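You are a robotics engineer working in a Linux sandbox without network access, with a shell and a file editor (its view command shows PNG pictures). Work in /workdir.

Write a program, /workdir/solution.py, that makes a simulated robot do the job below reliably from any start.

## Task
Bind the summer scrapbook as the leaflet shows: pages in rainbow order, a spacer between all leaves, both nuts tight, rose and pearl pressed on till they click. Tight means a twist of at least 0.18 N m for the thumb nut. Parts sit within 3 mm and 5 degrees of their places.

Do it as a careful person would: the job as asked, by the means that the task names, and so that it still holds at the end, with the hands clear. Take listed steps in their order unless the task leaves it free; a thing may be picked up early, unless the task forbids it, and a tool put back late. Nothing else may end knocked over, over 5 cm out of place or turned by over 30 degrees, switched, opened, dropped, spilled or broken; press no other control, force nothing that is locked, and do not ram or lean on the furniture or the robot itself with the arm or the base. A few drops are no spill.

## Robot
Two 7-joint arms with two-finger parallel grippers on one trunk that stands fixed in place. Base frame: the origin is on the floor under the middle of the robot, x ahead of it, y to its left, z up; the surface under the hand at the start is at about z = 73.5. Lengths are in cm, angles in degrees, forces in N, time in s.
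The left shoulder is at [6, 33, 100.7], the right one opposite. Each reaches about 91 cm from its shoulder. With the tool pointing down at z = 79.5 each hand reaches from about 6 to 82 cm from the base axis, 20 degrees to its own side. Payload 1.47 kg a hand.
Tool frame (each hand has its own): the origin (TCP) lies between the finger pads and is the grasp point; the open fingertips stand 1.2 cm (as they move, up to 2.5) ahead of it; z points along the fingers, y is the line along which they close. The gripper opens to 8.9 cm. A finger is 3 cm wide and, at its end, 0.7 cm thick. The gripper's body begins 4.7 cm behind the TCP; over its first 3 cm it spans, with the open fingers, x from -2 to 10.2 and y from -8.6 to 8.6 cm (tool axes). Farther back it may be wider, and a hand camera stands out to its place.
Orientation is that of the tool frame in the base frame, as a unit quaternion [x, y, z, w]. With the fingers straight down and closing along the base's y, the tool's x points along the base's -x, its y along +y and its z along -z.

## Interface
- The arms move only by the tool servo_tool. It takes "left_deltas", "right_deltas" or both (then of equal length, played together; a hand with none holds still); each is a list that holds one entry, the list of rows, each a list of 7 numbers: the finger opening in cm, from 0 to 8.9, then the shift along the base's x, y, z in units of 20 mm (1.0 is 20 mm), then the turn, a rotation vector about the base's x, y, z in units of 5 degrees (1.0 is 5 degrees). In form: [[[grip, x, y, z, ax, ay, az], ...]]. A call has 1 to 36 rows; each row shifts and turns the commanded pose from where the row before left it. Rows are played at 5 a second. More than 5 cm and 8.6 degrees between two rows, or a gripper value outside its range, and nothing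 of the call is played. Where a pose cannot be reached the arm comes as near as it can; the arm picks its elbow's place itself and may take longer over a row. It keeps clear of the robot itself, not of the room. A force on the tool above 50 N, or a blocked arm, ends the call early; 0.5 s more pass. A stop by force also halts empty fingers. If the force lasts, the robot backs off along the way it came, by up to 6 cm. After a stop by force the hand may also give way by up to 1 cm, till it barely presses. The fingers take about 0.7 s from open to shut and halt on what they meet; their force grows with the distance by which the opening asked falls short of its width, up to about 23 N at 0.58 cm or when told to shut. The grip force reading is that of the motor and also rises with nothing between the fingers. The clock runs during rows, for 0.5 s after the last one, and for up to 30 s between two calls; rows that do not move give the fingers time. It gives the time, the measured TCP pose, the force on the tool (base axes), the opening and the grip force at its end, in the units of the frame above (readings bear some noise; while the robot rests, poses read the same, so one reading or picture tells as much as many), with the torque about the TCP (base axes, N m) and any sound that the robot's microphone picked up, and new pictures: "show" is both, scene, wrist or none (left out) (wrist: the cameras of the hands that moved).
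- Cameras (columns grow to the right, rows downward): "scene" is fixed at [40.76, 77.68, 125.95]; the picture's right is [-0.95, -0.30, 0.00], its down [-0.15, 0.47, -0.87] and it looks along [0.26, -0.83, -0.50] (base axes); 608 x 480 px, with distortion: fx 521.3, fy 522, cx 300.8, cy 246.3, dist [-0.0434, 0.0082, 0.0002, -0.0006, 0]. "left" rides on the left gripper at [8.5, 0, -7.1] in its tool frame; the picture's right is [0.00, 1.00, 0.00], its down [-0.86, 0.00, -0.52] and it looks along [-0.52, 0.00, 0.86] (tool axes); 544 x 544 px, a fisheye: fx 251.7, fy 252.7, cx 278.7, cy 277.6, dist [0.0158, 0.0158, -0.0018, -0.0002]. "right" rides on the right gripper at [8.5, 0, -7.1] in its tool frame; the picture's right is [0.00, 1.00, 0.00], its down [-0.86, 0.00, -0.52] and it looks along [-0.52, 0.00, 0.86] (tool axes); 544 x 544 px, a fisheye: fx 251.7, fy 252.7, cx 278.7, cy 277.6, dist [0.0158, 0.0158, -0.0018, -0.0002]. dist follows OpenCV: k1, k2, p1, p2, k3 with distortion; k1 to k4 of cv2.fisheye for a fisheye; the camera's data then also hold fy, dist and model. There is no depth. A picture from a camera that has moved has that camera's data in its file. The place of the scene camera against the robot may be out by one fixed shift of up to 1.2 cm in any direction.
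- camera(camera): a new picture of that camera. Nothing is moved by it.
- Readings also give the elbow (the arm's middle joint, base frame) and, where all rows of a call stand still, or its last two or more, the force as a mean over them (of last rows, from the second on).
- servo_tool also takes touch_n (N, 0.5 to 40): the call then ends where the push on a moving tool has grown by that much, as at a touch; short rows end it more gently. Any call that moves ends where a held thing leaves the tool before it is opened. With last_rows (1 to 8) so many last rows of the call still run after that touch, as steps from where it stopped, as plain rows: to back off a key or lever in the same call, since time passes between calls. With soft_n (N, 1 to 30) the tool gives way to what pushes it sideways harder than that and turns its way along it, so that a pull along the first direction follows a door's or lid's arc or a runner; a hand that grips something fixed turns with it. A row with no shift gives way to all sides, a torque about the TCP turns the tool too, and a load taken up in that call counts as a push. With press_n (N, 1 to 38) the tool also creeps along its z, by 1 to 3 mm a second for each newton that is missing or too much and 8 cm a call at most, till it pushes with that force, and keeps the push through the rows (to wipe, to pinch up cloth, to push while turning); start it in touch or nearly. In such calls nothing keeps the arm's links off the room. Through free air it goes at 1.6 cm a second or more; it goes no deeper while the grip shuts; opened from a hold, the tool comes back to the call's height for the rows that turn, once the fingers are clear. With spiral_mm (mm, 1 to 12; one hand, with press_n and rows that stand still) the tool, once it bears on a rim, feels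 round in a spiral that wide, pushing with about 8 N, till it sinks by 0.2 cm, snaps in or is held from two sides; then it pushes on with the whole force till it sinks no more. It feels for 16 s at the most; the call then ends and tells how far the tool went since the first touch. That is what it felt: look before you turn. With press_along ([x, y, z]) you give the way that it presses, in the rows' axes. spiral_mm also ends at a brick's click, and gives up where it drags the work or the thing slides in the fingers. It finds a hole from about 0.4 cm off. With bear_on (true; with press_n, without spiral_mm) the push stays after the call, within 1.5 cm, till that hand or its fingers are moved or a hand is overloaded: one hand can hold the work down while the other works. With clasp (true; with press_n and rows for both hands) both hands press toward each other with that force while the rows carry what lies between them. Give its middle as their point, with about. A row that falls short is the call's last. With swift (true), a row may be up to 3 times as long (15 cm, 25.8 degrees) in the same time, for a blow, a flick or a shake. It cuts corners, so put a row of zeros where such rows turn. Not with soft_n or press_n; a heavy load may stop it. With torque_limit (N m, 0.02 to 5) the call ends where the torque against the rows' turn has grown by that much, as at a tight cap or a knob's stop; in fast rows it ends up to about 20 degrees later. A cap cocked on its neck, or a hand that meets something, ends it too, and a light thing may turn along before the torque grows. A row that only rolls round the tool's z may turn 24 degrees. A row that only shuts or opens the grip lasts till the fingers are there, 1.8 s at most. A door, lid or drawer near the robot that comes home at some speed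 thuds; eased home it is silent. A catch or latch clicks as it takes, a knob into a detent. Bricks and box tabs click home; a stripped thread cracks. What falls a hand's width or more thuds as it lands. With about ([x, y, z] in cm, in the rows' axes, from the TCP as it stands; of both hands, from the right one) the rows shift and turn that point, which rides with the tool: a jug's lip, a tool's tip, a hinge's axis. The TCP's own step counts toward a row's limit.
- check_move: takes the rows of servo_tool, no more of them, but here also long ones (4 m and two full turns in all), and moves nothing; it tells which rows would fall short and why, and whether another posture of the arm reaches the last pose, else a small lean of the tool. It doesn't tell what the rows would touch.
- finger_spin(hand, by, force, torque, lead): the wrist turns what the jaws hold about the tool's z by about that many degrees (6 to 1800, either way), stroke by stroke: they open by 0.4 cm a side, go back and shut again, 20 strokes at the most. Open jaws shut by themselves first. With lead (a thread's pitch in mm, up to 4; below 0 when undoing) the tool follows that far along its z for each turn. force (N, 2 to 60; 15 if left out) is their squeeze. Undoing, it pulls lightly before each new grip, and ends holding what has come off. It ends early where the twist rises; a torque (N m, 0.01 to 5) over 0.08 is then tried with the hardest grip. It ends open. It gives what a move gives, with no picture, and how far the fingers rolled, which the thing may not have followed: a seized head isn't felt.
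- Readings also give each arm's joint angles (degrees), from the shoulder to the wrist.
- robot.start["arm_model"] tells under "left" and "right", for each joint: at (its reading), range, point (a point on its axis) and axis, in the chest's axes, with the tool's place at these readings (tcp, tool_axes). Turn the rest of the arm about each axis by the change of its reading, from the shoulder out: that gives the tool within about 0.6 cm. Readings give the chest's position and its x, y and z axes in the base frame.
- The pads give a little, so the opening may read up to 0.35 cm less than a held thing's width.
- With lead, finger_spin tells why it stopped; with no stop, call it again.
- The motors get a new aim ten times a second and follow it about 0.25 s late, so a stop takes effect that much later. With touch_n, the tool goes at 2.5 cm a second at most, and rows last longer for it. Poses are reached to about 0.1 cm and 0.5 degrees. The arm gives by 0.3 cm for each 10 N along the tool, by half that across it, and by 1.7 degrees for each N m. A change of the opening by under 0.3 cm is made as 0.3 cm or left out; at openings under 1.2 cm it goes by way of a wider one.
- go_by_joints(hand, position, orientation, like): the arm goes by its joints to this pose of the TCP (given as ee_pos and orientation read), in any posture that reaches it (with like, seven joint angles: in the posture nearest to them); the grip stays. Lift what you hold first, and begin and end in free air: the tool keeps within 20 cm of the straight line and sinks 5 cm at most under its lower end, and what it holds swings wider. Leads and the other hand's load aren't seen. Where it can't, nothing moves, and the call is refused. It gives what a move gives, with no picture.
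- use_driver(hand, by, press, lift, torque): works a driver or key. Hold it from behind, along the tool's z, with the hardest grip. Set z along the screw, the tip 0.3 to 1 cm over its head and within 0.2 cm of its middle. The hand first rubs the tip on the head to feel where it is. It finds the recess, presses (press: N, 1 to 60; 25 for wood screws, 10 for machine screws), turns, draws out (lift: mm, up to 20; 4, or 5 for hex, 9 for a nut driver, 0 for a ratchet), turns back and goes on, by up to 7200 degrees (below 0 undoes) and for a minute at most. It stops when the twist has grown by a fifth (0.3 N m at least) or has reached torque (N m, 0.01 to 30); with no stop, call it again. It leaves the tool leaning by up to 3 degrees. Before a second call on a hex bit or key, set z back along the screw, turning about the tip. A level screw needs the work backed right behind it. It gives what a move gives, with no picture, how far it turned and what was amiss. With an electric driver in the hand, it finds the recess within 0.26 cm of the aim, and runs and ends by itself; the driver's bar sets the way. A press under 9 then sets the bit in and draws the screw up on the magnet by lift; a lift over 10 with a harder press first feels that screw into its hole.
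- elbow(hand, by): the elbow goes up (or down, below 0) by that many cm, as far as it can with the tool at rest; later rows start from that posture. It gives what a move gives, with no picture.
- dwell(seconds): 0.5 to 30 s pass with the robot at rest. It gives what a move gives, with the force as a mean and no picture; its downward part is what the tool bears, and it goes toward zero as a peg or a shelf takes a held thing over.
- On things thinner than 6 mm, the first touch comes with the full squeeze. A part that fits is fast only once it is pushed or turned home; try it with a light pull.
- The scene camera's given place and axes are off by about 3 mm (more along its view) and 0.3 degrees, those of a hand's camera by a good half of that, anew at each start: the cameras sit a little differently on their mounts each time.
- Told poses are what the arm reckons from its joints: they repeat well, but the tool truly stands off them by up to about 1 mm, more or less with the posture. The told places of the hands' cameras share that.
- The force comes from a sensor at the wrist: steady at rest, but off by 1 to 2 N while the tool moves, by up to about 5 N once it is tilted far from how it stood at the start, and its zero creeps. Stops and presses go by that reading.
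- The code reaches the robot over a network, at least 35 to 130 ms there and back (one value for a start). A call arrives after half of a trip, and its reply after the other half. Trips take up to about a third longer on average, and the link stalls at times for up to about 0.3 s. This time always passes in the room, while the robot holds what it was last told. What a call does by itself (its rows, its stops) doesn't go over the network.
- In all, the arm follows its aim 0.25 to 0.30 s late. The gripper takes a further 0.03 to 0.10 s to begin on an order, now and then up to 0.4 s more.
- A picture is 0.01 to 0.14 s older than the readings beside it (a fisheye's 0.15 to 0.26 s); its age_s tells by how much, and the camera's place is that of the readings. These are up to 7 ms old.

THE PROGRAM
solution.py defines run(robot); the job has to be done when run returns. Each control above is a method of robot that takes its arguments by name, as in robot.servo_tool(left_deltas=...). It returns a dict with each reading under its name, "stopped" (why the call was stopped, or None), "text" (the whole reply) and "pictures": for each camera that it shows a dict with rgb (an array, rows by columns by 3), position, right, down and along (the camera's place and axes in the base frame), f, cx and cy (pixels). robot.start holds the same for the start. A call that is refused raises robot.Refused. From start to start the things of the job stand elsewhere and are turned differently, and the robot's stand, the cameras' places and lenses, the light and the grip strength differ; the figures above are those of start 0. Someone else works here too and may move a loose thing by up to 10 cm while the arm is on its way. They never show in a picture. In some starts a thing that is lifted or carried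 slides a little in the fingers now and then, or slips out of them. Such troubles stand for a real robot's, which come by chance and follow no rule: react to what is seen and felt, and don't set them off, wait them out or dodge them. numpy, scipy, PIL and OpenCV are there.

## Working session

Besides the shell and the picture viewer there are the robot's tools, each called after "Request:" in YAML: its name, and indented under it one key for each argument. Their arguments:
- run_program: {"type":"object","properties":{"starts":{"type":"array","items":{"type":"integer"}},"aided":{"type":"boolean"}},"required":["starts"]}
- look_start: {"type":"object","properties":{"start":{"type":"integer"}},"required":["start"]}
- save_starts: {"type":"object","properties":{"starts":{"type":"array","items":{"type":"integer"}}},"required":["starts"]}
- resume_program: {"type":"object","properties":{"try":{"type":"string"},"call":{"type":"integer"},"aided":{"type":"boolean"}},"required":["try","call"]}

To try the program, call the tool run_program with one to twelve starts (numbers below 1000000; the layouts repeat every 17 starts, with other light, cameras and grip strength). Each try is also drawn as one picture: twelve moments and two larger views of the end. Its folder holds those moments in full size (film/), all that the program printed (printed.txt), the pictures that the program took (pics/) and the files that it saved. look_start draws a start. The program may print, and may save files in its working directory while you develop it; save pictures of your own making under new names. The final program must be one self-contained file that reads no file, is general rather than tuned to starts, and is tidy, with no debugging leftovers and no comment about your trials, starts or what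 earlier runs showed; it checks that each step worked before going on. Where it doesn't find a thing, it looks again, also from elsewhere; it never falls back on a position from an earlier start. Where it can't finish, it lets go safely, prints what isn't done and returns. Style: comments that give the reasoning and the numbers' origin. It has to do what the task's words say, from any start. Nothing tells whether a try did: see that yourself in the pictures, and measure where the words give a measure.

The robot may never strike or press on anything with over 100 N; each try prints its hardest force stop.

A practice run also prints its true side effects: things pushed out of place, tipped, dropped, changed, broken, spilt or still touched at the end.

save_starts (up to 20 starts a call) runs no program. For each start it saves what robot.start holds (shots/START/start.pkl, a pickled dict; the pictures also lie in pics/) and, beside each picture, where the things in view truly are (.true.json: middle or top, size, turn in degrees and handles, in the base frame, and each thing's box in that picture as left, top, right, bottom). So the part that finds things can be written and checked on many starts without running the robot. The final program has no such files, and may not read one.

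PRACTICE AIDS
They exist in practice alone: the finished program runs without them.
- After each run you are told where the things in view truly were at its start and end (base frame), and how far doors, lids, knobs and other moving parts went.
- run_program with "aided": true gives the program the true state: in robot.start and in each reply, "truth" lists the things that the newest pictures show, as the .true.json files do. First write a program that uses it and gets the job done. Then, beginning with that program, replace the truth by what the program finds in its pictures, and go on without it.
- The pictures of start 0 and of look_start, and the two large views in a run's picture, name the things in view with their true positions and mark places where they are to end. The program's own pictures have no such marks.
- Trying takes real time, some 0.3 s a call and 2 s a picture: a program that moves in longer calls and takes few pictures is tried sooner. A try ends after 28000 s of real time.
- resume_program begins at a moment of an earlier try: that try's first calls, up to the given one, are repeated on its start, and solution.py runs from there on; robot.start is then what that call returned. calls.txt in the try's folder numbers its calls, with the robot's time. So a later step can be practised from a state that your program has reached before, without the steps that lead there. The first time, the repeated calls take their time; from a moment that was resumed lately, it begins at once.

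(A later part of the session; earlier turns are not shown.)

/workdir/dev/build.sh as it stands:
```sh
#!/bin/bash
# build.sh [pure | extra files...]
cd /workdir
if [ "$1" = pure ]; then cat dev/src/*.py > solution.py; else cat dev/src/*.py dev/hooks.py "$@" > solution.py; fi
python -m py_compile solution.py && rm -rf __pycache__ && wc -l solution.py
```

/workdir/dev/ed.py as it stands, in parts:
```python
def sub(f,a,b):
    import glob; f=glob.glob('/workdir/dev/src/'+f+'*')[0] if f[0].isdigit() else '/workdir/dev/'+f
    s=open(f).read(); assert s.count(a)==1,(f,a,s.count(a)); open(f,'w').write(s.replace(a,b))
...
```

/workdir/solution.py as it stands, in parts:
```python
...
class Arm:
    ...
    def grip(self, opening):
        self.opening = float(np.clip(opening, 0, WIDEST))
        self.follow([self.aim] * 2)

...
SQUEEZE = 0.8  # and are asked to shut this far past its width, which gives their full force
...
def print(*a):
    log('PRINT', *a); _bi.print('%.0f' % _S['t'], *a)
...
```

```bash
cd /workdir/dev && cat src/60_hold.py src/70_bind.py src/75_fasten.py src/85_run.py
```

```text
# ---------------------------------------------------------------------------
# Choosing a hold: which arm takes a part, and how.
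# ---------------------------------------------------------------------------

PLAY = 1.1     # the jaws open this much wider than a part; the strips lie only 2 cm apart
SQUEEZE = 0.8  # and are asked to shut this far past its width, which gives their full force
CRAMPED = 100  # the cost of a pose in which the hand is likely to touch something


def awkwardness(bench, arm, tool, gap):
    """What a pose of the tool costs, counted like degrees of lean; infinite where it cannot be had."""
    tilt = 180 - tilt_of(tool)
    # Loose parts stand up to 2 cm over the mat.
    if tilt > STEEPEST or apply(tool, WRIST_CORNERS)[:, 2].min() < MAT_Z + 2:
        return np.inf
    spare = min(arm.spare_reach(tool), arm.spare_reach(raised(tool)))
    if spare < 0.35 or arm.wrist_turn(tool) > 150 or abs(yaw_of(tool)) > 168:
        return np.inf
    # Near full stretch the arm grows clumsy.
    cost = 4 * max(0.0, 1.2 - spare) + arm.wrist_turn(tool) / 60 + max(0.0, tilt - 35) / 2
    in_book = inverse(bench.book) @ tool
    # The hand's boxes are drawn 1 to 3 mm too large, and the book's place is known to about 1 mm.
    depth = overlap(bench.bulk, in_book, gripper_boxes(gap)[1:] + WRIST_BOXES)
    cost += np.inf if depth > 0.25 else CRAMPED * max(0.0, depth) / 0.12
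    # The leaflet stands 2 cm or more behind the mat, within 35 cm of the spine, and leans back by 30 degrees.
    x, y, z = apply(in_book, WRIST_CORNERS).T
    return cost + 8 * np.max(x - MAT_EDGE - 2 - 0.5 * z, where=abs(y) < 35, initial=0)


def obstruction(sighting, points):
    """The cost of ground under the points that is higher than the part's own: the mat beside a part on
    the table, anything else beside a part on the mat. The very corner of a rail is enough to stop a finger."""
    if sighting.bottom > MAT_Z + 0.3 or sighting.shape.block:
        return 0.0
    bare = bare_share(points, sighting.views)
    share = bare if sighting.bottom < MAT_Z - 0.45 else 1 - bare
    return CRAMPED * (min(1, share / 0.03) + share)


def clutter(sighting, tool, width):
    """The cost of what is under the fingers."""
    tip = finger_reach(width)
    soles = np.vstack([box_points((-1.7, 1.7), (side * (width / 2 + 0.3), side * (width / 2 + 1.5)), (tip, tip), 0.3)
                       for side in (-1, 1)])
    return obstruction(sighting, apply(tool, soles))


class Hold:
    """A way to hold a part: `held` is the part's pose in the tool's frame. `way` is one of the
    part's holds, or one given in the frame `base` that rides with the part. The tool may lean,
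    and slide along the pads. `goal` is where this hold can put the part."""

    def __init__(self, arm, shape, way, lean, slide=0.0, base=np.eye(4)):
        spot, heading, self.width = way
        self.arm, self.shape, self.spot = arm, shape, apply(base, spot)
        self.goal, self.rest, self.measured, self.cramped = None, None, False, False
        axes, sine = facing(heading, lean), np.sin(np.radians(lean))
        tips = spot + slide * unit(axes[:, 0] * [1, 1, 0]) + UP * FINGER_HALF_WIDTH * abs(sine)
        self.held = inverse(base @ pose(tips - finger_reach(self.width) * axes[:, 2], axes))
        heights = apply(inverse(base), shape.cloud)[:, 2] - spot[2]
        # In the part's frame, the shift that takes the fingertips clear of it.
        self.back_off = (heights.max() + 0.8) * base[:3, 2]
        # The fingers may stop this far short, and still reach under the middle of a round part.
        self.slack = max(0.4, heights.mean() - 0.2) if isinstance(shape, Round) else 0.4
        # A leaning pad grips best near its lower corner. Held along its length, a leaf's block
        # best resists a push at the holes.
        self.cost = abs(lean) + 5 * abs(slide) - 12 * slide * sine + (8 if shape.block and heading % 180 else 0)

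    @property
    def firm(self):
        """Whether the part keeps the jaws apart; the pads give by 0.35 cm at most."""
        return abs(self.arm.gap - self.width) < 0.45

    @property
    def rise(self):
        """How far the part is over its goal."""
        return (self.arm.tool @ self.held)[2, 3] - self.goal[2, 3]

    def tool_for(self, frame):
        return frame @ inverse(self.held)

    def tool_over(self, rise):
        return self.tool_for(shifted(self.goal, rise * UP))


def cheapest(bench, sighting, holds, goals):
    """The hold that best takes the part to one of the goals, given as (cost, pose); or None."""
    best, least = None, np.inf
    for hold in sorted(holds, key=lambda h: h.cost):
        if hold.cost >= least:
            break
        tool, gap = hold.tool_for(sighting.frame), hold.width + PLAY
        at_source = awkwardness(bench, hold.arm, tool, gap)
        if hold.cost + at_source >= least:
            continue
        failures = sum(norm(difference(tool, t) / [2, 2, 2, 30, 30, 30]) < 1 for t in bench.failed)
        at_source += clutter(sighting, tool, hold.width) + 2 * CRAMPED * failures
        so_far, hold.cramped = hold.cost + at_source, at_source >= CRAMPED
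        for cost, goal in goals:
            if so_far + cost < least:
                cost += so_far + awkwardness(bench, hold.arm, hold.tool_for(goal), gap)
                if cost < least:
                    best, least, hold.cost, hold.goal = hold, cost, cost, goal
    return best


def direct_hold(bench, sighting, seat):
    """A hold for the whole way to the seat. The tool leans only where the arm is too short otherwise."""
    shape = sighting.shape
    slides = (0, -0.7, 0.7) if isinstance(shape, Flat) else (0,)
    choices = itertools.product(bench.arms, shape.holds, range(-27, 28, 3), slides)
    holds = [Hold(arm, shape, *choice) for arm, *choice in choices]
    return cheapest(bench, sighting, holds, [(0, spun(bench.book @ seat.place, angle)) for angle in seat.turns])


def tumbled_holds(bench, sighting):
    """Holds on a part as it happens to lie. A leaf has only its block; on the others the jaws
    close level, up to 1 cm under the axis, and best square to it and near its middle."""
    shape, ways, base = sighting.shape, sighting.shape.holds, np.eye(4)
    axis, clearance, step = (2, 0.2, 15) if isinstance(shape, Round) else (0, 0.0, 180)
    offsets = (0,) if isinstance(shape, Round) else (0, -1.5, 1.5, -3, 3)
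    if not shape.block:
        x, y, _ = sighting.frame[:3, axis]
        base = inverse(sighting.frame) @ pose(sighting.middle, turn(UP * np.degrees(np.arctan2(y, x))))
        cloud = apply(inverse(base), shape.cloud)
        spot = np.array([0, cloud[:, 1].mean(), max(cloud[:, 2].min() + clearance, -1.0)])
        ways = [(spot + offset * base[axis, :3], heading, np.ptp(cloud @ facing(heading)[:, 1]))
                for heading, offset in itertools.product(range(0, 360, step), offsets)]
    for arm, way, lean, slide in itertools.product(bench.arms, ways, range(-42, 43, 6), (0, -0.9, 0.9)):
        # A leaning pad reaches the part only with its lower half.
        if abs(lean) <= 27 + 17 * slide * np.sign(lean):
            hold = Hold(arm, shape, way, lean, slide, base)
            hold.cost += 0 if shape.block else 50 * abs(hold.held[1, axis]) + 3 * abs(way[0][0])
            yield hold


def free_spot(bench, sighting):
    """A bare place on the mat with room for the hand: clear of the book, and on the near side."""
    tops = [TopView(view, sighting.middle, 25, MAT_Z, cell=0.25) for view in sighting.views]
    mat, shown = (sum(masks) for masks in zip(*[(is_mat(top.tints) & top.shown, top.shown) for top in tops]))
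    bare = cv2.medianBlur((mat > 0.5 * shown).astype(np.uint8), 3)
    room = cv2.distanceTransform(np.pad(bare, 1), cv2.DIST_L2, 3)[1:-1, 1:-1] * 0.25
    points = tops[0].points
    to_book, to_part = (np.linalg.norm(points - p, axis=-1) for p in (apply(bench.book, BACK.middle), sighting.middle))
    score = (np.minimum(room, sighting.shape.radius + 2) + 0.3 * np.minimum(to_book, 17 + sighting.shape.radius)
             - 0.02 * to_part - 0.05 * abs(points[..., 0] - 60) - 10 * (room < 1))
    return points.reshape(-1, 3)[score.argmax()]


def righting_hold(bench, sighting):
    """A hold that brings a part to a free spot, and as near to upright as the hand can turn it.
    From 40 degrees it falls the rest of the way; otherwise it needs another go, upside down even two."""
    shape, frame, spot = sighting.shape, sighting.frame, free_spot(bench, sighting)
    righting, goals = turn_between(frame[:3, 2], UP), []
    for share, yaw in itertools.product(np.linspace(1, 0, int(norm(righting) / 4) + 1), range(-180, 180, 45)):
        axes = turn(yaw * UP) @ turn(share * righting) @ frame[:3, :3]
        goal = pose(spot, axes) @ pose(-shape.middle)
        goal = shifted(goal, UP * (MAT_Z - apply(goal, shape.cloud)[:, 2].min()))
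        goes_left = np.interp(tilt_of(goal), (0, 40, 50, 105, 125, 180), (0, 0.2, 1, 1.2, 2, 2.2))
        goals.append((70 * goes_left + abs(yaw) / 90, goal))
    return cheapest(bench, sighting, tumbled_holds(bench, sighting), goals)


# ---------------------------------------------------------------------------
# Putting a part on its posts or its peg.
# ---------------------------------------------------------------------------

def look_past(bench, hold, points, aside):
    """A picture of some points from over them, with the hand turned as it will be at the goal and
    drawn back until they show past what it holds. The arm's and the camera's errors then cancel."""
    tool = raised(hold.tool_for(hold.goal))
    ahead = unit(tool[:3, 0] * [1, 1, 0])
    across = np.cross(UP, ahead)
    corners = apply(tool @ hold.held, hold.shape.cloud)
    eye = apply(tool, CAMERA_PLACE)
    back = min((points @ ahead).min() - (corners @ ahead).max() - 1.5, (points.mean(0) - eye) @ ahead)
    sideways = (points.mean(0) - aside * bench.book[:3, 1] - eye) @ across
    bench.go_over(hold.arm, bench.within_reach(hold.arm, shifted(tool, back * ahead + sideways * across)), step=3)
    return hold.arm.look()


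def sight_goal(bench, hold, seat):
    """Measures the seat's landmark, for the book has play in its brackets, and moves the goal with it."""
    frame = bench.book @ seat.landmark_place
    # From a little to one side the posts show their shafts, not just their ends.
    aside = 3.5 if isinstance(seat.landmark, Posts) else 0.0
    view = look_past(bench, hold, apply(frame, [[x, 0, 0] for x in seat.landmark.xs]), aside)
    remeasure(hold, view)
    yaw, reaches = (0.001, [0.5]) if isinstance(seat.landmark, Round) else (0.5, [0.3, 0.5])
    fits = [Sighting(seat.landmark, frame, [view], (0.5, 0.5, 0.01, 0.01, 0.01, yaw), reach) for reach in reaches]
    found = max(fits, key=lambda s: s.support)
    if found.support < 0.5:
        raise Setback("the book is not where it was")
    change = found.frame @ inverse(frame)
    hold.goal, bench.book = change @ hold.goal, change @ bench.book


def work_in(hold, free):
    """Feels for the way in under a light push. A hole clears a post's shaft by only 0.6 mm, about
    as much as the arm and the camera each err. `free` is the force reading in free air."""
    arm = hold.arm
    if hold.shape.block:
        # The robot's spiral also turns the tool, and that would swing a leaf's far holes and drag the
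        # book along. So a leaf is rubbed round in three small circles, pressed down by 1.2 mm (2 N).
        leaf, phase = arm.aim @ hold.held, np.linspace(0, 1, 28)[1:] * np.pi
        radius = 0.15 * np.sqrt(abs(np.sin(phase)))
        steps = zip(radius * np.cos(6 * phase), radius * np.sin(6 * phase), 0.8 * np.sin(4 * phase))
        arm.follow([hold.tool_for(nudged(leaf, [x, y, -0.12, 0, 0, yaw])) for x, y, yaw in steps])
    else:
        arm.follow([arm.aim] * 3, press_n=max(free[2] + 3, 1), press_along=[0, 0, -1], spiral_mm=3)
    # Whatever still pushes sideways comes from the posts, which yield about as much as the arm.
    arm.follow([shifted(arm.aim, 2 * GIVE * (arm.force - free) * [1, 1, 0])] * 2)


def thread(bench, seat):
    """Brings the held part down over its posts or its peg and lets go of it there."""
    hold, arm = bench.hold, bench.hold.arm
    for _ in range(3):
        sight_goal(bench, hold, seat)
        arm.move(raised(hold.tool_over(0)), hold.tool_over(seat.entry + 0.8))
        remeasure(hold, arm.look())
        arm.move(hold.tool_over(seat.entry + 0.35))
        free = arm.force
        stops = []
        while sum(stop < hold.rise + 0.12 for stop in stops) < 3:
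            if arm.feel(shifted(arm.aim, (seat.safe - hold.rise) * UP)) and hold.rise > seat.safe + 0.1:
                work_in(hold, free)
            if hold.rise <= seat.safe + 0.1:
                return lower(bench)
            stops.append(hold.rise)
        # It has stuck at one height three times, so it is lifted and aimed anew.
        arm.move(shifted(arm.aim, 0.35 * UP))
        # A round part that pulls at the book, which weighs 4 N, has caught after all.
        if isinstance(hold.shape, Round) and arm.force[2] < free[2] - 1.2:
            return lower(bench)
        arm.move(raised(arm.aim), step=0.3)
    raise Setback(f"the {hold.shape.name} does not go on")


def lower(bench):
    """The rest of the way is straight down."""
    hold, arm = bench.hold, bench.hold.arm
    end = shifted(arm.aim, -hold.rise * UP)
    for _ in range(3):
        if hold.rise > 0.7:
            arm.feel(shifted(end, 0.4 * UP), step=0.3)
    arm.feel(shifted(end, -0.15 * UP))
    release(bench)


def seen_in_seat(bench, seat, views):
    """The sighting of the part in its seat, or None if the views do not show it there."""
    shape, frame = seat.shape.on_posts(), bench.book @ seat.place
    # A round part may be at any height on its post or peg; if not on it, it lies a whole radius away.
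    rise, leeway = (0.25, shape.radius) if isinstance(shape, Round) else (0.05, 0.4)
    sighting = Sighting(shape, frame, views, (0.2, 0.2, rise, 0.2, 0.2, 1), 0.4)
    near = norm(difference(frame, sighting.frame)[:3]) < leeway
    return sighting if min(sighting.support, sighting.weakest) > 0.5 and sighting.painted > 0.2 and near else None


def find_seated(bench, seat):
    """Looks whether a part is in its seat; if not, again from all sides, as the book may have been shifted."""
    middle = apply(bench.book @ seat.place, seat.shape.middle)
    arm = bench.arm_for(middle)
    sighting = seen_in_seat(bench, seat, [bench.look_down(arm, middle)])
    if sighting:
        return sighting
    views = bench.look_round(arm, apply(bench.book, BACK.middle))
    leaf, place = bench.uppermost
    fits = [Sighting(leaf, bench.book @ place, views, leaf.spreads, reach) for reach in (0.5, 1, 2)]
    top = max(fits, key=lambda s: s.support)
    if top.support > 0.75:
        bench.book = levelled(top.frame) @ inverse(place)
    return seen_in_seat(bench, seat, views)


def put_on(bench, seat):
    """Fetches a part and puts it in its seat, and tries again if it is not seen there afterwards."""
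    carried = False
    for _ in range(24):
        with attempt(bench):
            if not carried and fetch(bench, seat):
                carried = True
                thread(bench, seat)
        with attempt(bench):
            if carried and find_seated(bench, seat):
                bench.traces[seat.shape].pop()
                bench.failed, bench.pushes = [], []
                return bench.filled.append(seat)
            carried = False
    raise Setback(f"the {seat.shape.name} could not be put in its place")


def put_on_again(bench, seat):
    """For a part that has come off its seat before it was fastened."""
    bench.filled.remove(seat)
    bench.traces[seat.shape].append((bench.book @ seat.place)[:3, 3])
    put_on(bench, seat)


# ---------------------------------------------------------------------------
# Fastening: the bar, the nuts and the ornaments.
# ---------------------------------------------------------------------------

PITCH = 0.1    # of the posts' thread
TWIST = 0.18   # N m, as asked
SWING = 52     # a stroke turns a nut from this far on one side to as far on the other


def fingertips_at(bench, points):
    """An arm that reaches all these points of the book with its shut fingertips, and its tool's poses there."""
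    for lean, arm in itertools.product(range(0, 28, 3), sorted(bench.arms, key=lambda arm: arm.parked)):
        # Leaning, the fingers touch with their lower corner.
        tips = pose((-0.9 if lean else 0, 0, finger_reach(0)))
        tools = [pose(point, facing(yaw_of(bench.book), lean)) @ inverse(tips) for point in points]
        if all(arm.spare_reach(raised(tool)) > 0.7 for tool in tools):
            return arm, *tools
    raise Setback("the book is out of reach")


def touch(bench, arm, tool):
    """Sets the shut fingertips down. Gives how far over that pose they stop, and the force reading in free air."""
    arm.opening = 0
    bench.go_over(arm, raised(tool))
    free = arm.force
    arm.feel(shifted(tool, -UP))
    return (arm.tool - tool)[2, 3], free


def settle(bench, seat):
    """The bar is let go over the posts' ledges and may stay on one. Rubbed round in ever smaller
    circles, it comes to the middle of its play and drops. Its height is felt against the cover's."""
    arm, *tools = fingertips_at(bench, apply(bench.book @ seat.place, [[0, 0, 0], [0, -2.3, -BAR.thickness]]))
    radii = np.interp(range(36), (0, 3, 35), (0, 0.3, 0))
    rub = np.tile(circle(9), (4, 1)) * radii[:, None] - 0.2 * UP  # pressed down by 2 mm, about 4 N
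    for _ in range(5):
        with attempt(bench):
            touch(bench, arm, tools[0])
            arm.follow([shifted(arm.aim, step) for step in rub])
            bar, cover = (touch(bench, arm, tool)[0] for tool in tools)
            # One end on a ledge lifts the middle by 2 mm.
            if bar < cover + 0.1:
                return
    raise Setback("the binding bar does not lie flat on the cover")


def stroke_hold(bench, nut):
    """The most upright hold in which a hand can make a whole stroke; its goal is the stroke's middle."""
    for lean in range(0, 28, 2):
        for arm in sorted(bench.arms, key=lambda arm: arm.parked):
            hold = Hold(arm, NUT, NUT.holds[0], lean)
            hold.goal = spun(pose(nut), arm.bearing(nut))
            if all(arm.spare_reach(raised(hold.tool_for(spun(hold.goal, a)))) > 0.7 for a in (-SWING, SWING)):
                return hold
    raise Setback("no hand can turn the thumb nut")


def straddle_nut(bench, seat):
    """Puts the open fingers round a nut that sits on its post, turned back for a stroke."""
    hold = stroke_hold(bench, (bench.book @ seat.place)[:3, 3])
    arm, tool = hold.arm, hold.tool_for(spun(hold.goal, SWING))
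    view = bench.look_down(arm, hold.goal[:3, 3])
    arm.opening = hold.width + PLAY
    arm.move(raised(tool), shifted(tool, 1.6 * UP))
    nut = Sighting(NUT, hold.goal, [view, arm.look()], (0.3, 0.3, 0.3, 0.01, 0.01, 0.01))
    if nut.support < 0.5:
        raise Setback("the thumb nut is not on its post")
    hold.goal, bench.hold = nut.frame, hold
    if arm.feel(hold.tool_for(spun(hold.goal, SWING)), 0.15) and (arm.tool @ hold.held)[2, 3] > hold.goal[2, 3] + 0.3:
        raise Setback("the fingers do not get down beside the thumb nut")


def sweep(hold, start, end, pitch, **options):
    """Turns the tool about the post, not about its own axis, since it may have to lean to reach."""
    angles = np.linspace(start, end, int(abs(end - start) / 8) + 2)[1:]
    frames = [shifted(spun(hold.goal, angle), UP * pitch * (angle - start) / 360) for angle in angles]
    return hold.arm.follow([hold.tool_for(frame) for frame in frames], **options)


def turn_home(bench, seat):
    """Stroke by stroke, until three in a row end on more than the twist asked for."""
    hold, arm, stiff = bench.hold, bench.hold.arm, 0
    for _ in range(36):
        arm.grip(hold.width - SQUEEZE)
        if not hold.firm:
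            raise Setback("the thumb nut is not between the fingers")
        # The margin covers the reading's noise. A weak grip slips round the nut at about 0.24 N m, though,
        # so the margin shrinks once the fingers have turned on past the six turns that the nut needs.
        margin = np.interp(bench.turns[seat], (6.5, 8.5), (0.07, 0.02))
        stopped = sweep(hold, SWING, -SWING, PITCH, torque_limit=float(TWIST + margin))
        stiff = stiff + 1 if stopped and "torque" in stopped else 0
        if stiff == 3:
            return release(bench)
        end, strain = difference(hold.goal, arm.tool @ hold.held)[5], arm.force
        arm.grip(hold.width + PLAY)
        # The force that goes as the fingers open tells how far off the post's axis they were.
        correction = np.clip(GIVE * (strain - arm.force), -0.05, 0.05)
        hold.goal = shifted(hold.goal, correction + UP * PITCH * (end - SWING) / 360)
        bench.turns[seat] += (SWING - end) / 360
        sweep(hold, end, SWING, 0)
    raise Setback("the thumb nut does not get tight")


def tighten(bench, seat):
    for _ in range(4):
        with attempt(bench):
            straddle_nut(bench, seat)
            turn_home(bench, seat)
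            break
        if not find_seated(bench, seat):
            put_on_again(bench, seat)
    else:
        raise Setback("the thumb nut could not be tightened")
    # It clamps the book only if its turns have brought it down to the bar, give or take 2 mm.
    if seat.place[2, 3] - PITCH * bench.turns[seat] > bench.height + 0.2:
        raise Setback("the thumb nut has jammed on its way down")


def touch_ornament(bench, seat):
    """Gives the arm that touches the ornament and its force reading in free air, or None if the
    ornament is gone or stands on the end of its peg."""
    ornament = find_seated(bench, seat)
    if ornament is None:
        return None
    top = (bench.book @ seat.place)[2, 3] + seat.shape.zs[1]
    arm, tool = fingertips_at(bench, [np.append(ornament.middle[:2], top)])
    height, free = touch(bench, arm, tool)
    # Tight nuts squeeze the spacers, which lifts the cover's fore edge; so up to 5 mm are usual.
    return (arm, free) if height < 0.7 * PEG.zs[1] else None


def press_home(bench, seat):
    """Presses an ornament onto its peg, ever harder until it clicks."""
    wanted = sum(s.landmark is PEG for s in bench.filled)
    for _ in range(3):
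        if bench.clicks >= wanted:
            return
        contact = touch_ornament(bench, seat)
        if contact is None:
            put_on_again(bench, seat)
            continue
        arm, free = contact
        # Such fits are said to take up to 35 N. The arm yields sideways under the push, which is taken back.
        for force in (6, 12, 18, 24, 30, 34, 38, 38):
            if bench.clicks < wanted:
                arm.follow([shifted(arm.aim, GIVE * (arm.force - free) * [1, 1, 0])] * 12, press_n=force)
        arm.follow([shifted(arm.aim, 3 * UP)] * 3)  # part of this only takes the push off
    if bench.clicks < wanted:
        raise Setback(f"the {seat.shape.name} did not click")


# ---------------------------------------------------------------------------
# The job.
# ---------------------------------------------------------------------------

def run(robot):
    bench, seats = Bench(robot), list(leaflet_order())
    steps = [(put_on, seat) for seat in seats if isinstance(seat.shape, Flat)]
    steps += [(settle, seat) for seat in seats if seat.shape is BAR]
    steps += [(step, seat) for step in (put_on, tighten) for seat in seats if seat.shape is NUT]
    steps += [(step, seat) for seat in seats if seat.landmark is PEG for step in (put_on, press_home)]
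    try:
        bench.get_ready()
        while steps:
            step, seat = steps[0]
            step(bench, seat)
            steps.pop(0)
    except (Setback, Missing) as trouble:
        print(trouble)
    with contextlib.suppress(Setback):
        let_go(bench)
    for arm in bench.arms:
        with contextlib.suppress(Setback):
            bench.send_home(arm)
    undone = ", ".join(f"{step.__name__.replace('_', ' ')} the {seat.shape.name}" for step, seat in steps)
    print(f"Not done: {undone}." if steps else "The scrapbook is bound.")
```

```bash
cd /workdir/dev && cat src/30_vision.py; cat ed.py; ls /workdir /workdir/dev
```

```text
# ---------------------------------------------------------------------------
# Seeing: a template search finds a part, a fit of its edges gives its pose.
# ---------------------------------------------------------------------------

def tint_of(rgb):
    level = np.log(rgb + 4.0)
    return np.stack([level[..., 0] - level[..., 1], level[..., 2] - level[..., 1], level.mean(-1)], -1)


def sample(image, pixels):
    """The image at pixel positions given as an array of shape (rows, columns, 2)."""
    pixels = pixels.astype(np.float32)
    return cv2.remap(image, pixels[..., 0], pixels[..., 1], cv2.INTER_LINEAR)


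class View:
    """A picture of a hand camera. `mount` corrects the camera's told place."""

    def __init__(self, picture, tool, gap, mount, grey=None):
        self.lens = picture
        axes = np.array([picture["right"], picture["down"], picture["along"]], float).T
        self.told = pose(picture["position"], Rotation.from_matrix(axes).as_matrix())
        self.camera, self.tool = self.told @ mount, tool
        self.rgb = cv2.GaussianBlur(np.asarray(picture["rgb"], np.float32), (0, 0), 0.6)
        self.clear = self._clear_pixels(gap)
        self.grey = self._mat_tint(grey)
        self.roof = None  # the frame of the book's uppermost leaf, where that may hide a part

    def _clear_pixels(self, gap):
        """1 where the picture shows neither the lens's rim nor the gripper."""
        clear = np.zeros(self.rgb.shape[:2], np.uint8)
        cv2.circle(clear, (int(self.lens["cx"]), int(self.lens["cy"])), int(1.1 * self.lens["f"]), 1, -1)
        for box in gripper_boxes(gap):
            pixels = self.project(apply(self.tool, box_points(*box, 2.0)))
            cv2.fillConvexPoly(clear, cv2.convexHull(pixels.astype(np.int32)), 0)
        return clear.astype(np.float32)

    def _mat_tint(self, grey):
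        """The mat's tint. A camera keeps its colour cast from picture to picture, but not its exposure."""
        x, y, _ = self.tool[:3, 3]
        pixels = self.project(box_points((x - 16, x + 16), (y - 16, y + 16), (MAT_Z, MAT_Z), 0.25))[:, None]
        tints = tint_of(sample(self.rgb, pixels))[self.shows(pixels)]
        if grey is None:
            # The mat has the commonest tint under the hand among those that a cast can explain.
            steps = np.linspace(-0.2, 0.2, 41)
            counts = np.histogram2d(tints[:, 0], tints[:, 1], [steps, steps])[0]
            grey = steps[list(np.unravel_index(cv2.GaussianBlur(counts, (0, 0), 2).argmax(), counts.shape))] + 0.005
        near = np.linalg.norm(tints[:, :2] - grey, axis=1) < 0.04
        # With no mat in sight, the wood stands in for it; it is about a third lighter.
        return np.append(grey, np.median(tints[near, 2]) if near.mean() > 0.05 else np.median(tints[:, 2]) - 0.3)

    def from_tool(self):
        """The same picture with the tool's frame as the world, to measure a held thing."""
        view = copy.copy(self)
        view.camera, view.tool = inverse(self.tool) @ self.camera, np.eye(4)
        return view

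    def project(self, points, camera=None):
        x, y, z = np.moveaxis(apply(inverse(self.camera if camera is None else camera), points), -1, 0)
        off_axis = np.hypot(x, y) + 1e-9
        angle = np.minimum(np.arctan2(off_axis, z), 1.7)
        k, square = self.lens["dist"], angle ** 2
        scale = angle * (1 + square * (k[0] + square * (k[1] + square * (k[2] + square * k[3])))) / off_axis
        return np.stack([self.lens["cx"] + self.lens["f"] * x * scale,
                         self.lens["cy"] + self.lens["fy"] * y * scale], -1)

    def tints(self, pixels):
        return tint_of(sample(self.rgb, pixels)) - self.grey

    def shows(self, pixels):
        return sample(self.clear, pixels) > 0.99

    def hides(self, points):
        """Which points lie behind the book: the lines of sight to them pass through its uppermost leaf."""
        if self.roof is None:
            return np.zeros(len(points), bool)
        eye, points = (apply(inverse(self.roof), p) for p in (self.camera[:3, 3], points))
        crossings = eye + (points - eye) * eye[2] / (eye[2] - points[:, 2:])
        return (points[:, 2] < -0.6) & within(crossings[:, :2], (BACK.xs, BACK.ys))


class Edges:
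    """Where a shape's edges lie in a view, each sought up to `reach` cm from where `frame` puts it."""

    STEP = 0.5  # pixels between the samples across an edge

    def __init__(self, view, shape, frame, reach):
        eye = apply(inverse(frame), view.camera[:3, 3])
        span = max(2.5, reach * view.lens["f"] / norm(eye - shape.middle))
        # A block's white border has a second edge 3 mm inside, so it serves only for the fine fit.
        found = [self._seek(view, frame, span, *outline) for outline in shape.outlines(eye)
                 if len(outline[0]) and (reach < 0.13 or outline[-1] != "white")]
        self.view, self.rim = view, np.repeat(np.arange(len(found)), [len(f[0]) for f in found])
        self.points, self.pixels, self.normals, self.weights, self.seen = (np.concatenate(f) for f in zip(*found))

    def _seek(self, view, frame, span, points, tangents, outward, wall, paint):
        pixels = view.project(apply(frame, points))
        along = unit(view.project(apply(frame, points + 0.02 * tangents)) - pixels)
        normals = np.stack([along[:, 1], -along[:, 0]], 1)
        normals *= np.sign(np.sum(normals * (view.project(apply(frame, points + 0.02 * outward)) - pixels), 1))[:, None]
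        count = int(span / self.STEP) + 4
        offsets = np.arange(-count, count + 1) * self.STEP
        lines = pixels[:, None] + offsets[None, :, None] * normals[:, None]
        colour = sum(sample(view.rgb, lines + k * along[:, None]) for k in (-1, 0, 1)) / 3
        # The pages are patterned in their own colour at two thirds of its strength.
        tints = tint_of(colour) - view.grey
        like = np.maximum(likeness(tints, paint), likeness(1.5 * tints, paint))
        slope = np.linalg.norm(colour[:, 4:] - colour[:, :-4], axis=2) / np.exp(view.grey[2])
        before, here, after = slope[:, 1:-3], slope[:, 2:-2], slope[:, 3:-1]
        inside, outside = like[:, :-8], like[:, 8:]
        offsets = offsets[4:-4]
        # The true edge is a peak of the slope with the part's paint on its inner side only.
        merit = (np.sqrt(here) * (0.15 + inside) * np.clip(0.5 + inside - outside, 0.3, 1)
                 * np.exp(-0.7 * (offsets / span) ** 2) * ((here >= before) & (here > after) & (here > 0.06)))
        rows, best = np.arange(len(points)), merit.argmax(1)
        a, b, c = before[rows, best], here[rows, best], after[rows, best]
        place = offsets[best] + self.STEP * np.clip(0.5 * (a - c) / np.minimum(a - 2 * b + c, -1e-9), -1, 1)
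        # A wall that shows beside an edge blurs into it, so such an edge counts for less.
        blur = abs(np.sum((view.project(apply(frame, points - wall[:, None] * UP)) - pixels) * normals, 1))
        seen = view.shows(lines[:, [count - 4, count + 4]]).all(1) & ~view.hides(apply(frame, points))
        pixels = pixels + place[:, None] * normals
        usable = seen & (merit[rows, best] > 0) & view.shows(pixels[:, None])[:, 0]
        return points, pixels, normals, usable * np.minimum(1, b / 0.2) / (1 + np.minimum(blur, 2.5)), seen

    def misses(self, frame, camera=None):
        """By how many pixels each found edge lies outside the shape's."""
        return np.sum((self.pixels - self.view.project(apply(frame, self.points), camera)) * self.normals, 1)


def solve(misses, weights, start, spreads, width):
    """Robust Gauss-Newton. Misses far over `width` pixels are outliers; `spreads` is how far
    each unknown is expected to lie from zero."""
    x = np.array(start, float)
    for _ in range(3):
        miss = misses(x)
        slopes = np.stack([(misses(x + step) - miss) / 1e-3 for step in 1e-3 * np.eye(len(x))], 1)
        trust = weights ** 2 / (1 + (miss / width) ** 2) ** 2
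        x -= np.linalg.solve(slopes.T @ (slopes * trust[:, None]) + np.diag(spreads ** -2.0),
                             slopes.T @ (trust * miss) + x / spreads ** 2)
    return x


class Sighting:
    """A shape's pose fitted to its edges in some views, starting from `frame`. `spreads` says how
    far it may shift (x, y, z) and turn (about x, y, z); `reach` how far off the guess may be."""

    def __init__(self, shape, frame, views, spreads, reach=0.6):
        centre = pose(shape.middle)

        def moved(x):
            return nudged(frame @ centre, x) @ inverse(centre)

        # The seventh unknown is how many pixels blur and glare have grown the shape all round.
        x, spreads = np.zeros(7), np.append(spreads, 0.15)
        for share, width in ((1, 8), (0.7, 4), (0.4, 2), (0.2, 1.2), (0.1, 1)):
            edges = [Edges(view, shape, moved(x), share * reach) for view in views]
            weights = np.concatenate([e.weights for e in edges])

            def misses(x):
                return np.concatenate([e.misses(moved(x)) for e in edges]) - x[6]

            x = solve(misses, weights, x, spreads, width)
        seen, rim = np.concatenate([e.seen for e in edges]), np.concatenate([e.rim for e in edges])
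        fits = (weights > 0) & (abs(misses(x)) < 1.3)
        self.shape, self.frame, self.views = shape, moved(x), views
        self.in_view = seen.mean()
        self.support = fits.sum() / max(seen.sum(), 1)
        self.weakest = min((fits[seen & (rim == i)].mean() for i in set(rim) if seen[rim == i].mean() > 0.5), default=0)
        # Each rim in each view counts for or against the pose, as it fits better or worse than by chance.
        rim = np.concatenate([e.rim + 10 * i for i, e in enumerate(edges)])
        self.evidence = sum(fits[seen & (rim == i)].mean() - 0.6 for i in set(rim[seen])) / len(views)

    @property
    def middle(self):
        return apply(self.frame, self.shape.middle)

    @property
    def bottom(self):
        return apply(self.frame, self.shape.cloud)[:, 2].min()

    def merit(self):
        """High where the edges fit and the part's paint fills them and ends at them."""
        cloud, paint = apply(self.frame, self.shape.cloud), self.shape.paint
        outlines = [silhouette(cloud, view.camera[:3, 3], 0.3) for view in self.views]
        outside = paint_share(paint, [points + 0.6 * normals for points, _, normals in outlines], self.views)
        return self.support * (self.painted - outside)

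    @property
    def painted(self):
        return paint_share(self.shape.paint, [apply(self.frame, self.shape.face)] * len(self.views), self.views)


def paint_share(paint, point_sets, views):
    """How many of the points, each set in its own view, show that paint, 0 to 1."""
    tints = []
    for points, view in zip(point_sets, views):
        pixels = view.project(points)[None]
        tints.append(view.tints(pixels)[view.shows(pixels) & ~view.hides(points)])
    like = likeness(np.vstack(tints), paint)
    return float(like.mean()) if len(like) else 0.0


def recognise(shape, guess, view):
    """The sighting of a part that lies about at `guess`, or None if it is not there."""
    sighting = Sighting(shape, guess, [view], shape.spreads)
    if sighting.in_view > 0.5 and sighting.support > 0.6 and sighting.weakest > 0.4 and sighting.merit > 0.22:
        return sighting
    return None


def is_mat(tints):
    return (np.linalg.norm(tints[..., :2], axis=-1) < 0.07) & (tints[..., 2] < 0.28)


def bare_share(points, views):
    """How many of the points lie over bare mat, 0 to 1. What stands nearby hides it from some sides only."""
    pixels = [view.project(points * [1, 1, 0] + MAT_Z * UP)[:, None] for view in views]
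    shown = [view.shows(p) for view, p in zip(views, pixels)]
    return np.mean(sum(is_mat(view.tints(p)) & s for view, p, s in zip(views, pixels, shown)) > 0.3 * sum(shown))


class TopView:
    """A view laid flat on the level plane at height z; rows run along x, columns along y."""

    def __init__(self, view, centre, half, z, cell=0.2):
        self.cell, self.z, self.corner = cell, z, np.asarray(centre[:2]) - half
        steps = np.arange(int(2 * half / cell) + 1) * cell
        x, y = np.meshgrid(self.corner[0] + steps, self.corner[1] + steps, indexing="ij")
        self.points = np.stack([x, y, np.full_like(x, z)], -1)
        pixels = view.project(self.points)
        self.rgb, self.shown = sample(view.rgb, pixels), view.shows(pixels)
        self.tints = tint_of(self.rgb) - view.grey
        self.rgb = self.rgb / np.float32(np.exp(view.grey[2]))

    def edge_field(self):
        """Each edge's direction as a doubled angle, so that light to dark equals dark to light."""
        gx, gy = (cv2.Sobel(self.rgb, cv2.CV_32F, *order) / 8 for order in ((0, 1), (1, 0)))
        field = np.stack([(gx * gx - gy * gy).sum(2), (2 * gx * gy).sum(2)], -1)
        field /= (gx * gx + gy * gy).sum(2)[..., None] + 0.1 ** 2
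        inner = cv2.erode(self.shown.astype(np.uint8), np.ones((3, 3), np.uint8))
        return cv2.GaussianBlur(field * inner[..., None], (0, 0), 0.8)


def likely_poses(shape, view, centre, half, z, count):
    """Level poses, with the middle at height z near `centre`, whose paint and outline suit the view."""
    top = TopView(view, centre, half + shape.radius + 0.4, z)
    like = (likeness(top.tints, shape.paint) * top.shown).astype(np.float32)
    if (like > 0.4).sum() < len(shape.face):
        return []
    layers = [like, *np.moveaxis(top.edge_field(), -1, 0).copy()]
    rims = list(shape.outlines(shape.middle + 100 * UP))
    rim, outward = (np.vstack([r[i] for r in rims]) for i in (0, 2))
    size = int(shape.radius / top.cell) + 4

    def stamp(points, values, axes):
        cells = np.rint((points - shape.middle) @ axes.T / top.cell).astype(int) + size
        kernel = np.zeros((2 * size + 1,) * 2, np.float32)
        np.add.at(kernel, (cells[:, 0], cells[:, 1]), values / len(points))
        return kernel

    scores = []
    for yaw in shape.yaws:
        axes = turn(UP * yaw)
        nx, ny, _ = (outward @ axes.T).T
        kernels = (stamp(shape.face, 1.0, axes) - stamp(shape.halo, 0.6, axes),
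                   stamp(rim, nx * nx - ny * ny, axes), stamp(rim, 2 * nx * ny, axes))
        paint, *lines = (cv2.filter2D(layer, -1, kernel, borderType=cv2.BORDER_CONSTANT)
                         for layer, kernel in zip(layers, kernels))
        scores.append(np.maximum(paint, 0) * (0.15 + np.maximum(sum(lines), 0)))
    score, which = np.max(scores, 0), np.argmax(scores, 0)
    score[(abs(top.points[..., :2] - centre[:2]) > half).any(-1)] = 0
    poses = []
    while len(poses) < count and score.max() > 0.05:
        cell = np.unravel_index(score.argmax(), score.shape)
        frame = pose(top.points[cell], turn(UP * shape.yaws[which[cell]])) @ pose(-shape.middle)
        poses.append(frame)
        x, y, _ = np.moveaxis(apply(inverse(frame), top.points), -1, 0)
        score[(abs(x) < shape.xs[1] + 0.4) & (y > shape.ys[0] - 0.4) & (y < shape.ys[1] + 0.4)] = 0
    return poses


def rough_poses(shape, views, cells):
    """Poses in any attitude, somewhere in the cells, that the part's paint suggests in all the views."""
    maps = [cv2.GaussianBlur(likeness(tint_of(view.rgb) - view.grey, shape.paint).astype(np.float32), (0, 0), 1.5)
            for view in views]

    def paint(points):
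        pixels = [view.project(points) for view in views]
        shown = [view.shows(p) for view, p in zip(views, pixels)]
        return sum(sample(m, p) * s for m, p, s in zip(maps, pixels, shown)) / np.maximum(sum(shown), 2)

    def contrast(places, turns):
        inside, outside = (paint(places[:, None] + (p[::len(p) // 60 + 1] - shape.middle) @ turns.transpose(0, 2, 1))
                           for p in (shape.face, shape.halo))
        return inside.mean(1) - 0.6 * outside.mean(1)

    dice = np.random.default_rng(0)
    for _ in range(6):
        weights = np.concatenate([paint(some[None])[0] for some in np.array_split(cells, 4)]).astype(float) ** 4
        if weights.max() < 0.3 ** 4:
            return
        # Random poses are laid through the painted places, and the best of them climb to a better fit.
        turns = Rotation.random(6000, dice).as_matrix()
        turns[turns[:, 2, 2] < 0] *= [1, -1, -1]
        anchors = dice.choice(shape.face - shape.middle, len(turns))
        places = dice.choice(cells, len(turns), p=weights / weights.sum()) - (turns @ anchors[..., None])[..., 0]
        scores = contrast(places, turns)
        for keep, stride in [(600, 1.0)] * 10 + [(200, 0.6)] * 20 + [(60, 0.25)] * 30:
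            best = np.argsort(-scores)[:keep]
            places, turns, scores = places[best], turns[best], scores[best]
            new_places = places + dice.normal(0, 0.5 * stride, places.shape)
            new_turns = turn(dice.normal(0, 12 * stride, places.shape)) @ turns
            new_scores = contrast(new_places, new_turns)
            better = new_scores > scores
            places[better], turns[better], scores[better] = new_places[better], new_turns[better], new_scores[better]
        frame = pose(places[scores.argmax()], turns[scores.argmax()]) @ pose(-shape.middle)
        if scores.max() > 0.15:
            yield frame
        # Its paint is wiped from the maps, so that the next round finds something else.
        for view, painted in zip(views, maps):
            pixels = view.project(apply(frame, np.vstack([shape.cloud, shape.halo])))
            cv2.fillConvexPoly(painted, cv2.convexHull(pixels.astype(np.int32)), 0)


def best_fit(shape, rough, views):
    """The best of the sightings that a rough pose may lead to."""
    def best_first(frames, reach):
        fits = [Sighting(shape, frame, views, (1, 1, 1, 15, 15, 15), reach) for frame in frames]
        return sorted(fits, key=lambda s: -s.evidence - s.merit / 2 - 0.03 * s.frame[2, 2])

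    # The paint shows best on the lit upper side, so a rough pose tends to hover over the mat.
    frames = shape.postures(rough)
    drops = [apply(frame, shape.cloud)[:, 2].min() - MAT_Z for frame in frames]
    frames += [shifted(frame, -drop * UP) for frame, drop in zip(frames, drops) if 0.2 < drop < 2]
    frames = [s.frame for s in best_first(frames, 0.8)[:4]]
    if shape in (SPACER, BAR):  # a strip's two faces are alike
        frames = [f if f[2, 2] > 0 else f @ pose(-shape.thickness * UP, turn([180, 0, 0])) for f in frames]
    return best_first(frames, 0.5)[0]


def identify(shape, rough, views):
    """The sighting that a rough pose leads to, or None if it was a look-alike."""
    best = best_fit(shape, rough, views)
    # A free fit to chance edges reaches a support of nearly 0.7; a leaf, though, is told by its paint.
    fits = best.support > (0.6 if shape.block else 0.7) and best.weakest > 0.35 and best.merit > 0.25
    return best if fits and best.in_view > 0.45 and best.bottom > TABLE_Z - 0.4 else None


def camera_mount(sightings, views):
    """The correction of a camera's told place under which all views agree on where the parts lie."""
    x = np.zeros(7 + 6 * len(sightings))
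    # The mount is said to be off by about 2 mm and 0.2 degrees.
    spreads = np.array([0.2] * 6 + [0.15] + [2, 2, 2, 5, 5, 5] * len(sightings))

    def frames(x):
        return [nudged(s.frame, step) for s, step in zip(sightings, x[7:].reshape(-1, 6))]

    for reach, width in ((0.6, 8), (0.4, 4), (0.25, 2), (0.1, 1), (0.1, 1)):
        for view in views:
            view.camera = view.told @ nudged(np.eye(4), x)
        edges = [[Edges(view, s.shape, frame, reach) for view in views] for s, frame in zip(sightings, frames(x))]

        def misses(x):
            mount = nudged(np.eye(4), x)
            return np.concatenate([e.misses(frame, e.view.told @ mount)
                                   for row, frame in zip(edges, frames(x)) for e in row]) - x[6]

        x = solve(misses, np.concatenate([e.weights for row in edges for e in row]), x, spreads, width)
    return nudged(np.eye(4), x)


def sub(f,a,b):
    import glob; f=glob.glob('/workdir/dev/src/'+f+'*')[0] if f[0].isdigit() else '/workdir/dev/'+f
    s=open(f).read(); assert s.count(a)==1,(f,a,s.count(a)); open(f,'w').write(s.replace(a,b))
def between(f,a,b,new):
    import glob; f=glob.glob('/workdir/dev/src/'+f+'*')[0] if f[0].isdigit() else '/workdir/dev/'+f
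    s=open(f).read(); i=s.index(a); j=s.index(b,i) if b else len(s); open(f,'w').write(s[:i]+new+s[j:])
/workdir:
dev
pics
runs
shots
solution.py
start0
tmp

/workdir/dev:
base.py
build.sh
ds.pkl
ds.py
ds2.py
ds3.py
ds_res.pkl
e1.py
ed.py
ev.sh
h1.py
h2.py
hooks.py
idv.py
lg.sh
mkst.py
mounts.pkl
nl.sh
rng.py
rp.py
src
src_bak1
src_bak2
src_bak3
src_bak4
src_bak5
src_bak6
st.py
st23.py
stats.py
stx.py
t1.py
t10.py
t11.py
t12.py
t13.py
t14.py
t15.py
t16.py
t17.py
t18.py
t19.py
t2.py
t20.py
t21.py
t22.py
t3.py
t4.py
t5.py
t6.py
t7.py
t8.py
t9.py
tc.py
tl.py
vw.py
x1.py
x10.py
x11.py
x12.py
x13.py
x2.py
x3.py
x4.py
x5.py
x6.py
x7.py
x8.py
x9.py
```

```bash
cd /workdir/dev && cp -r src src_bak7 && python - <<'E'
from ed import sub
sub('65','''        bench.hold = hold
        arm.grip(hold.width - SQUEEZE)
''','''        bench.hold = hold
        # The fingertips swing down as they shut; in short steps they meet the ground gently.
        for spare in (0.7, 0.35, 0.0, -SQUEEZE):
            arm.grip(hold.width + spare)
''')
E
./build.sh pure && cd /workdir && awk 'length>120' solution.py | wc -l && grep -n -i -E "start [0-9]|trial|debug|open\(|truth|pickle" solution.py; python - <<'E'
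import ast,collections
src=open('/workdir/solution.py').read()
t=ast.parse(src)
defs=set();uses=collections.Counter()
for n in ast.walk(t):
    if isinstance(n,(ast.FunctionDef,ast.ClassDef)): defs.add(n.name)
    if isinstance(n,ast.Name):
        if isinstance(n.ctx,ast.Store): defs.add(n.id)
        else: uses[n.id]+=1
    if isinstance(n,ast.Attribute):
        if isinstance(n.ctx,ast.Store): defs.add(n.attr)
        else: uses[n.attr]+=1
print([d for d in defs if not uses[d]])
E
```

```text
1813 solution.py
0
['__init__', '_']
```

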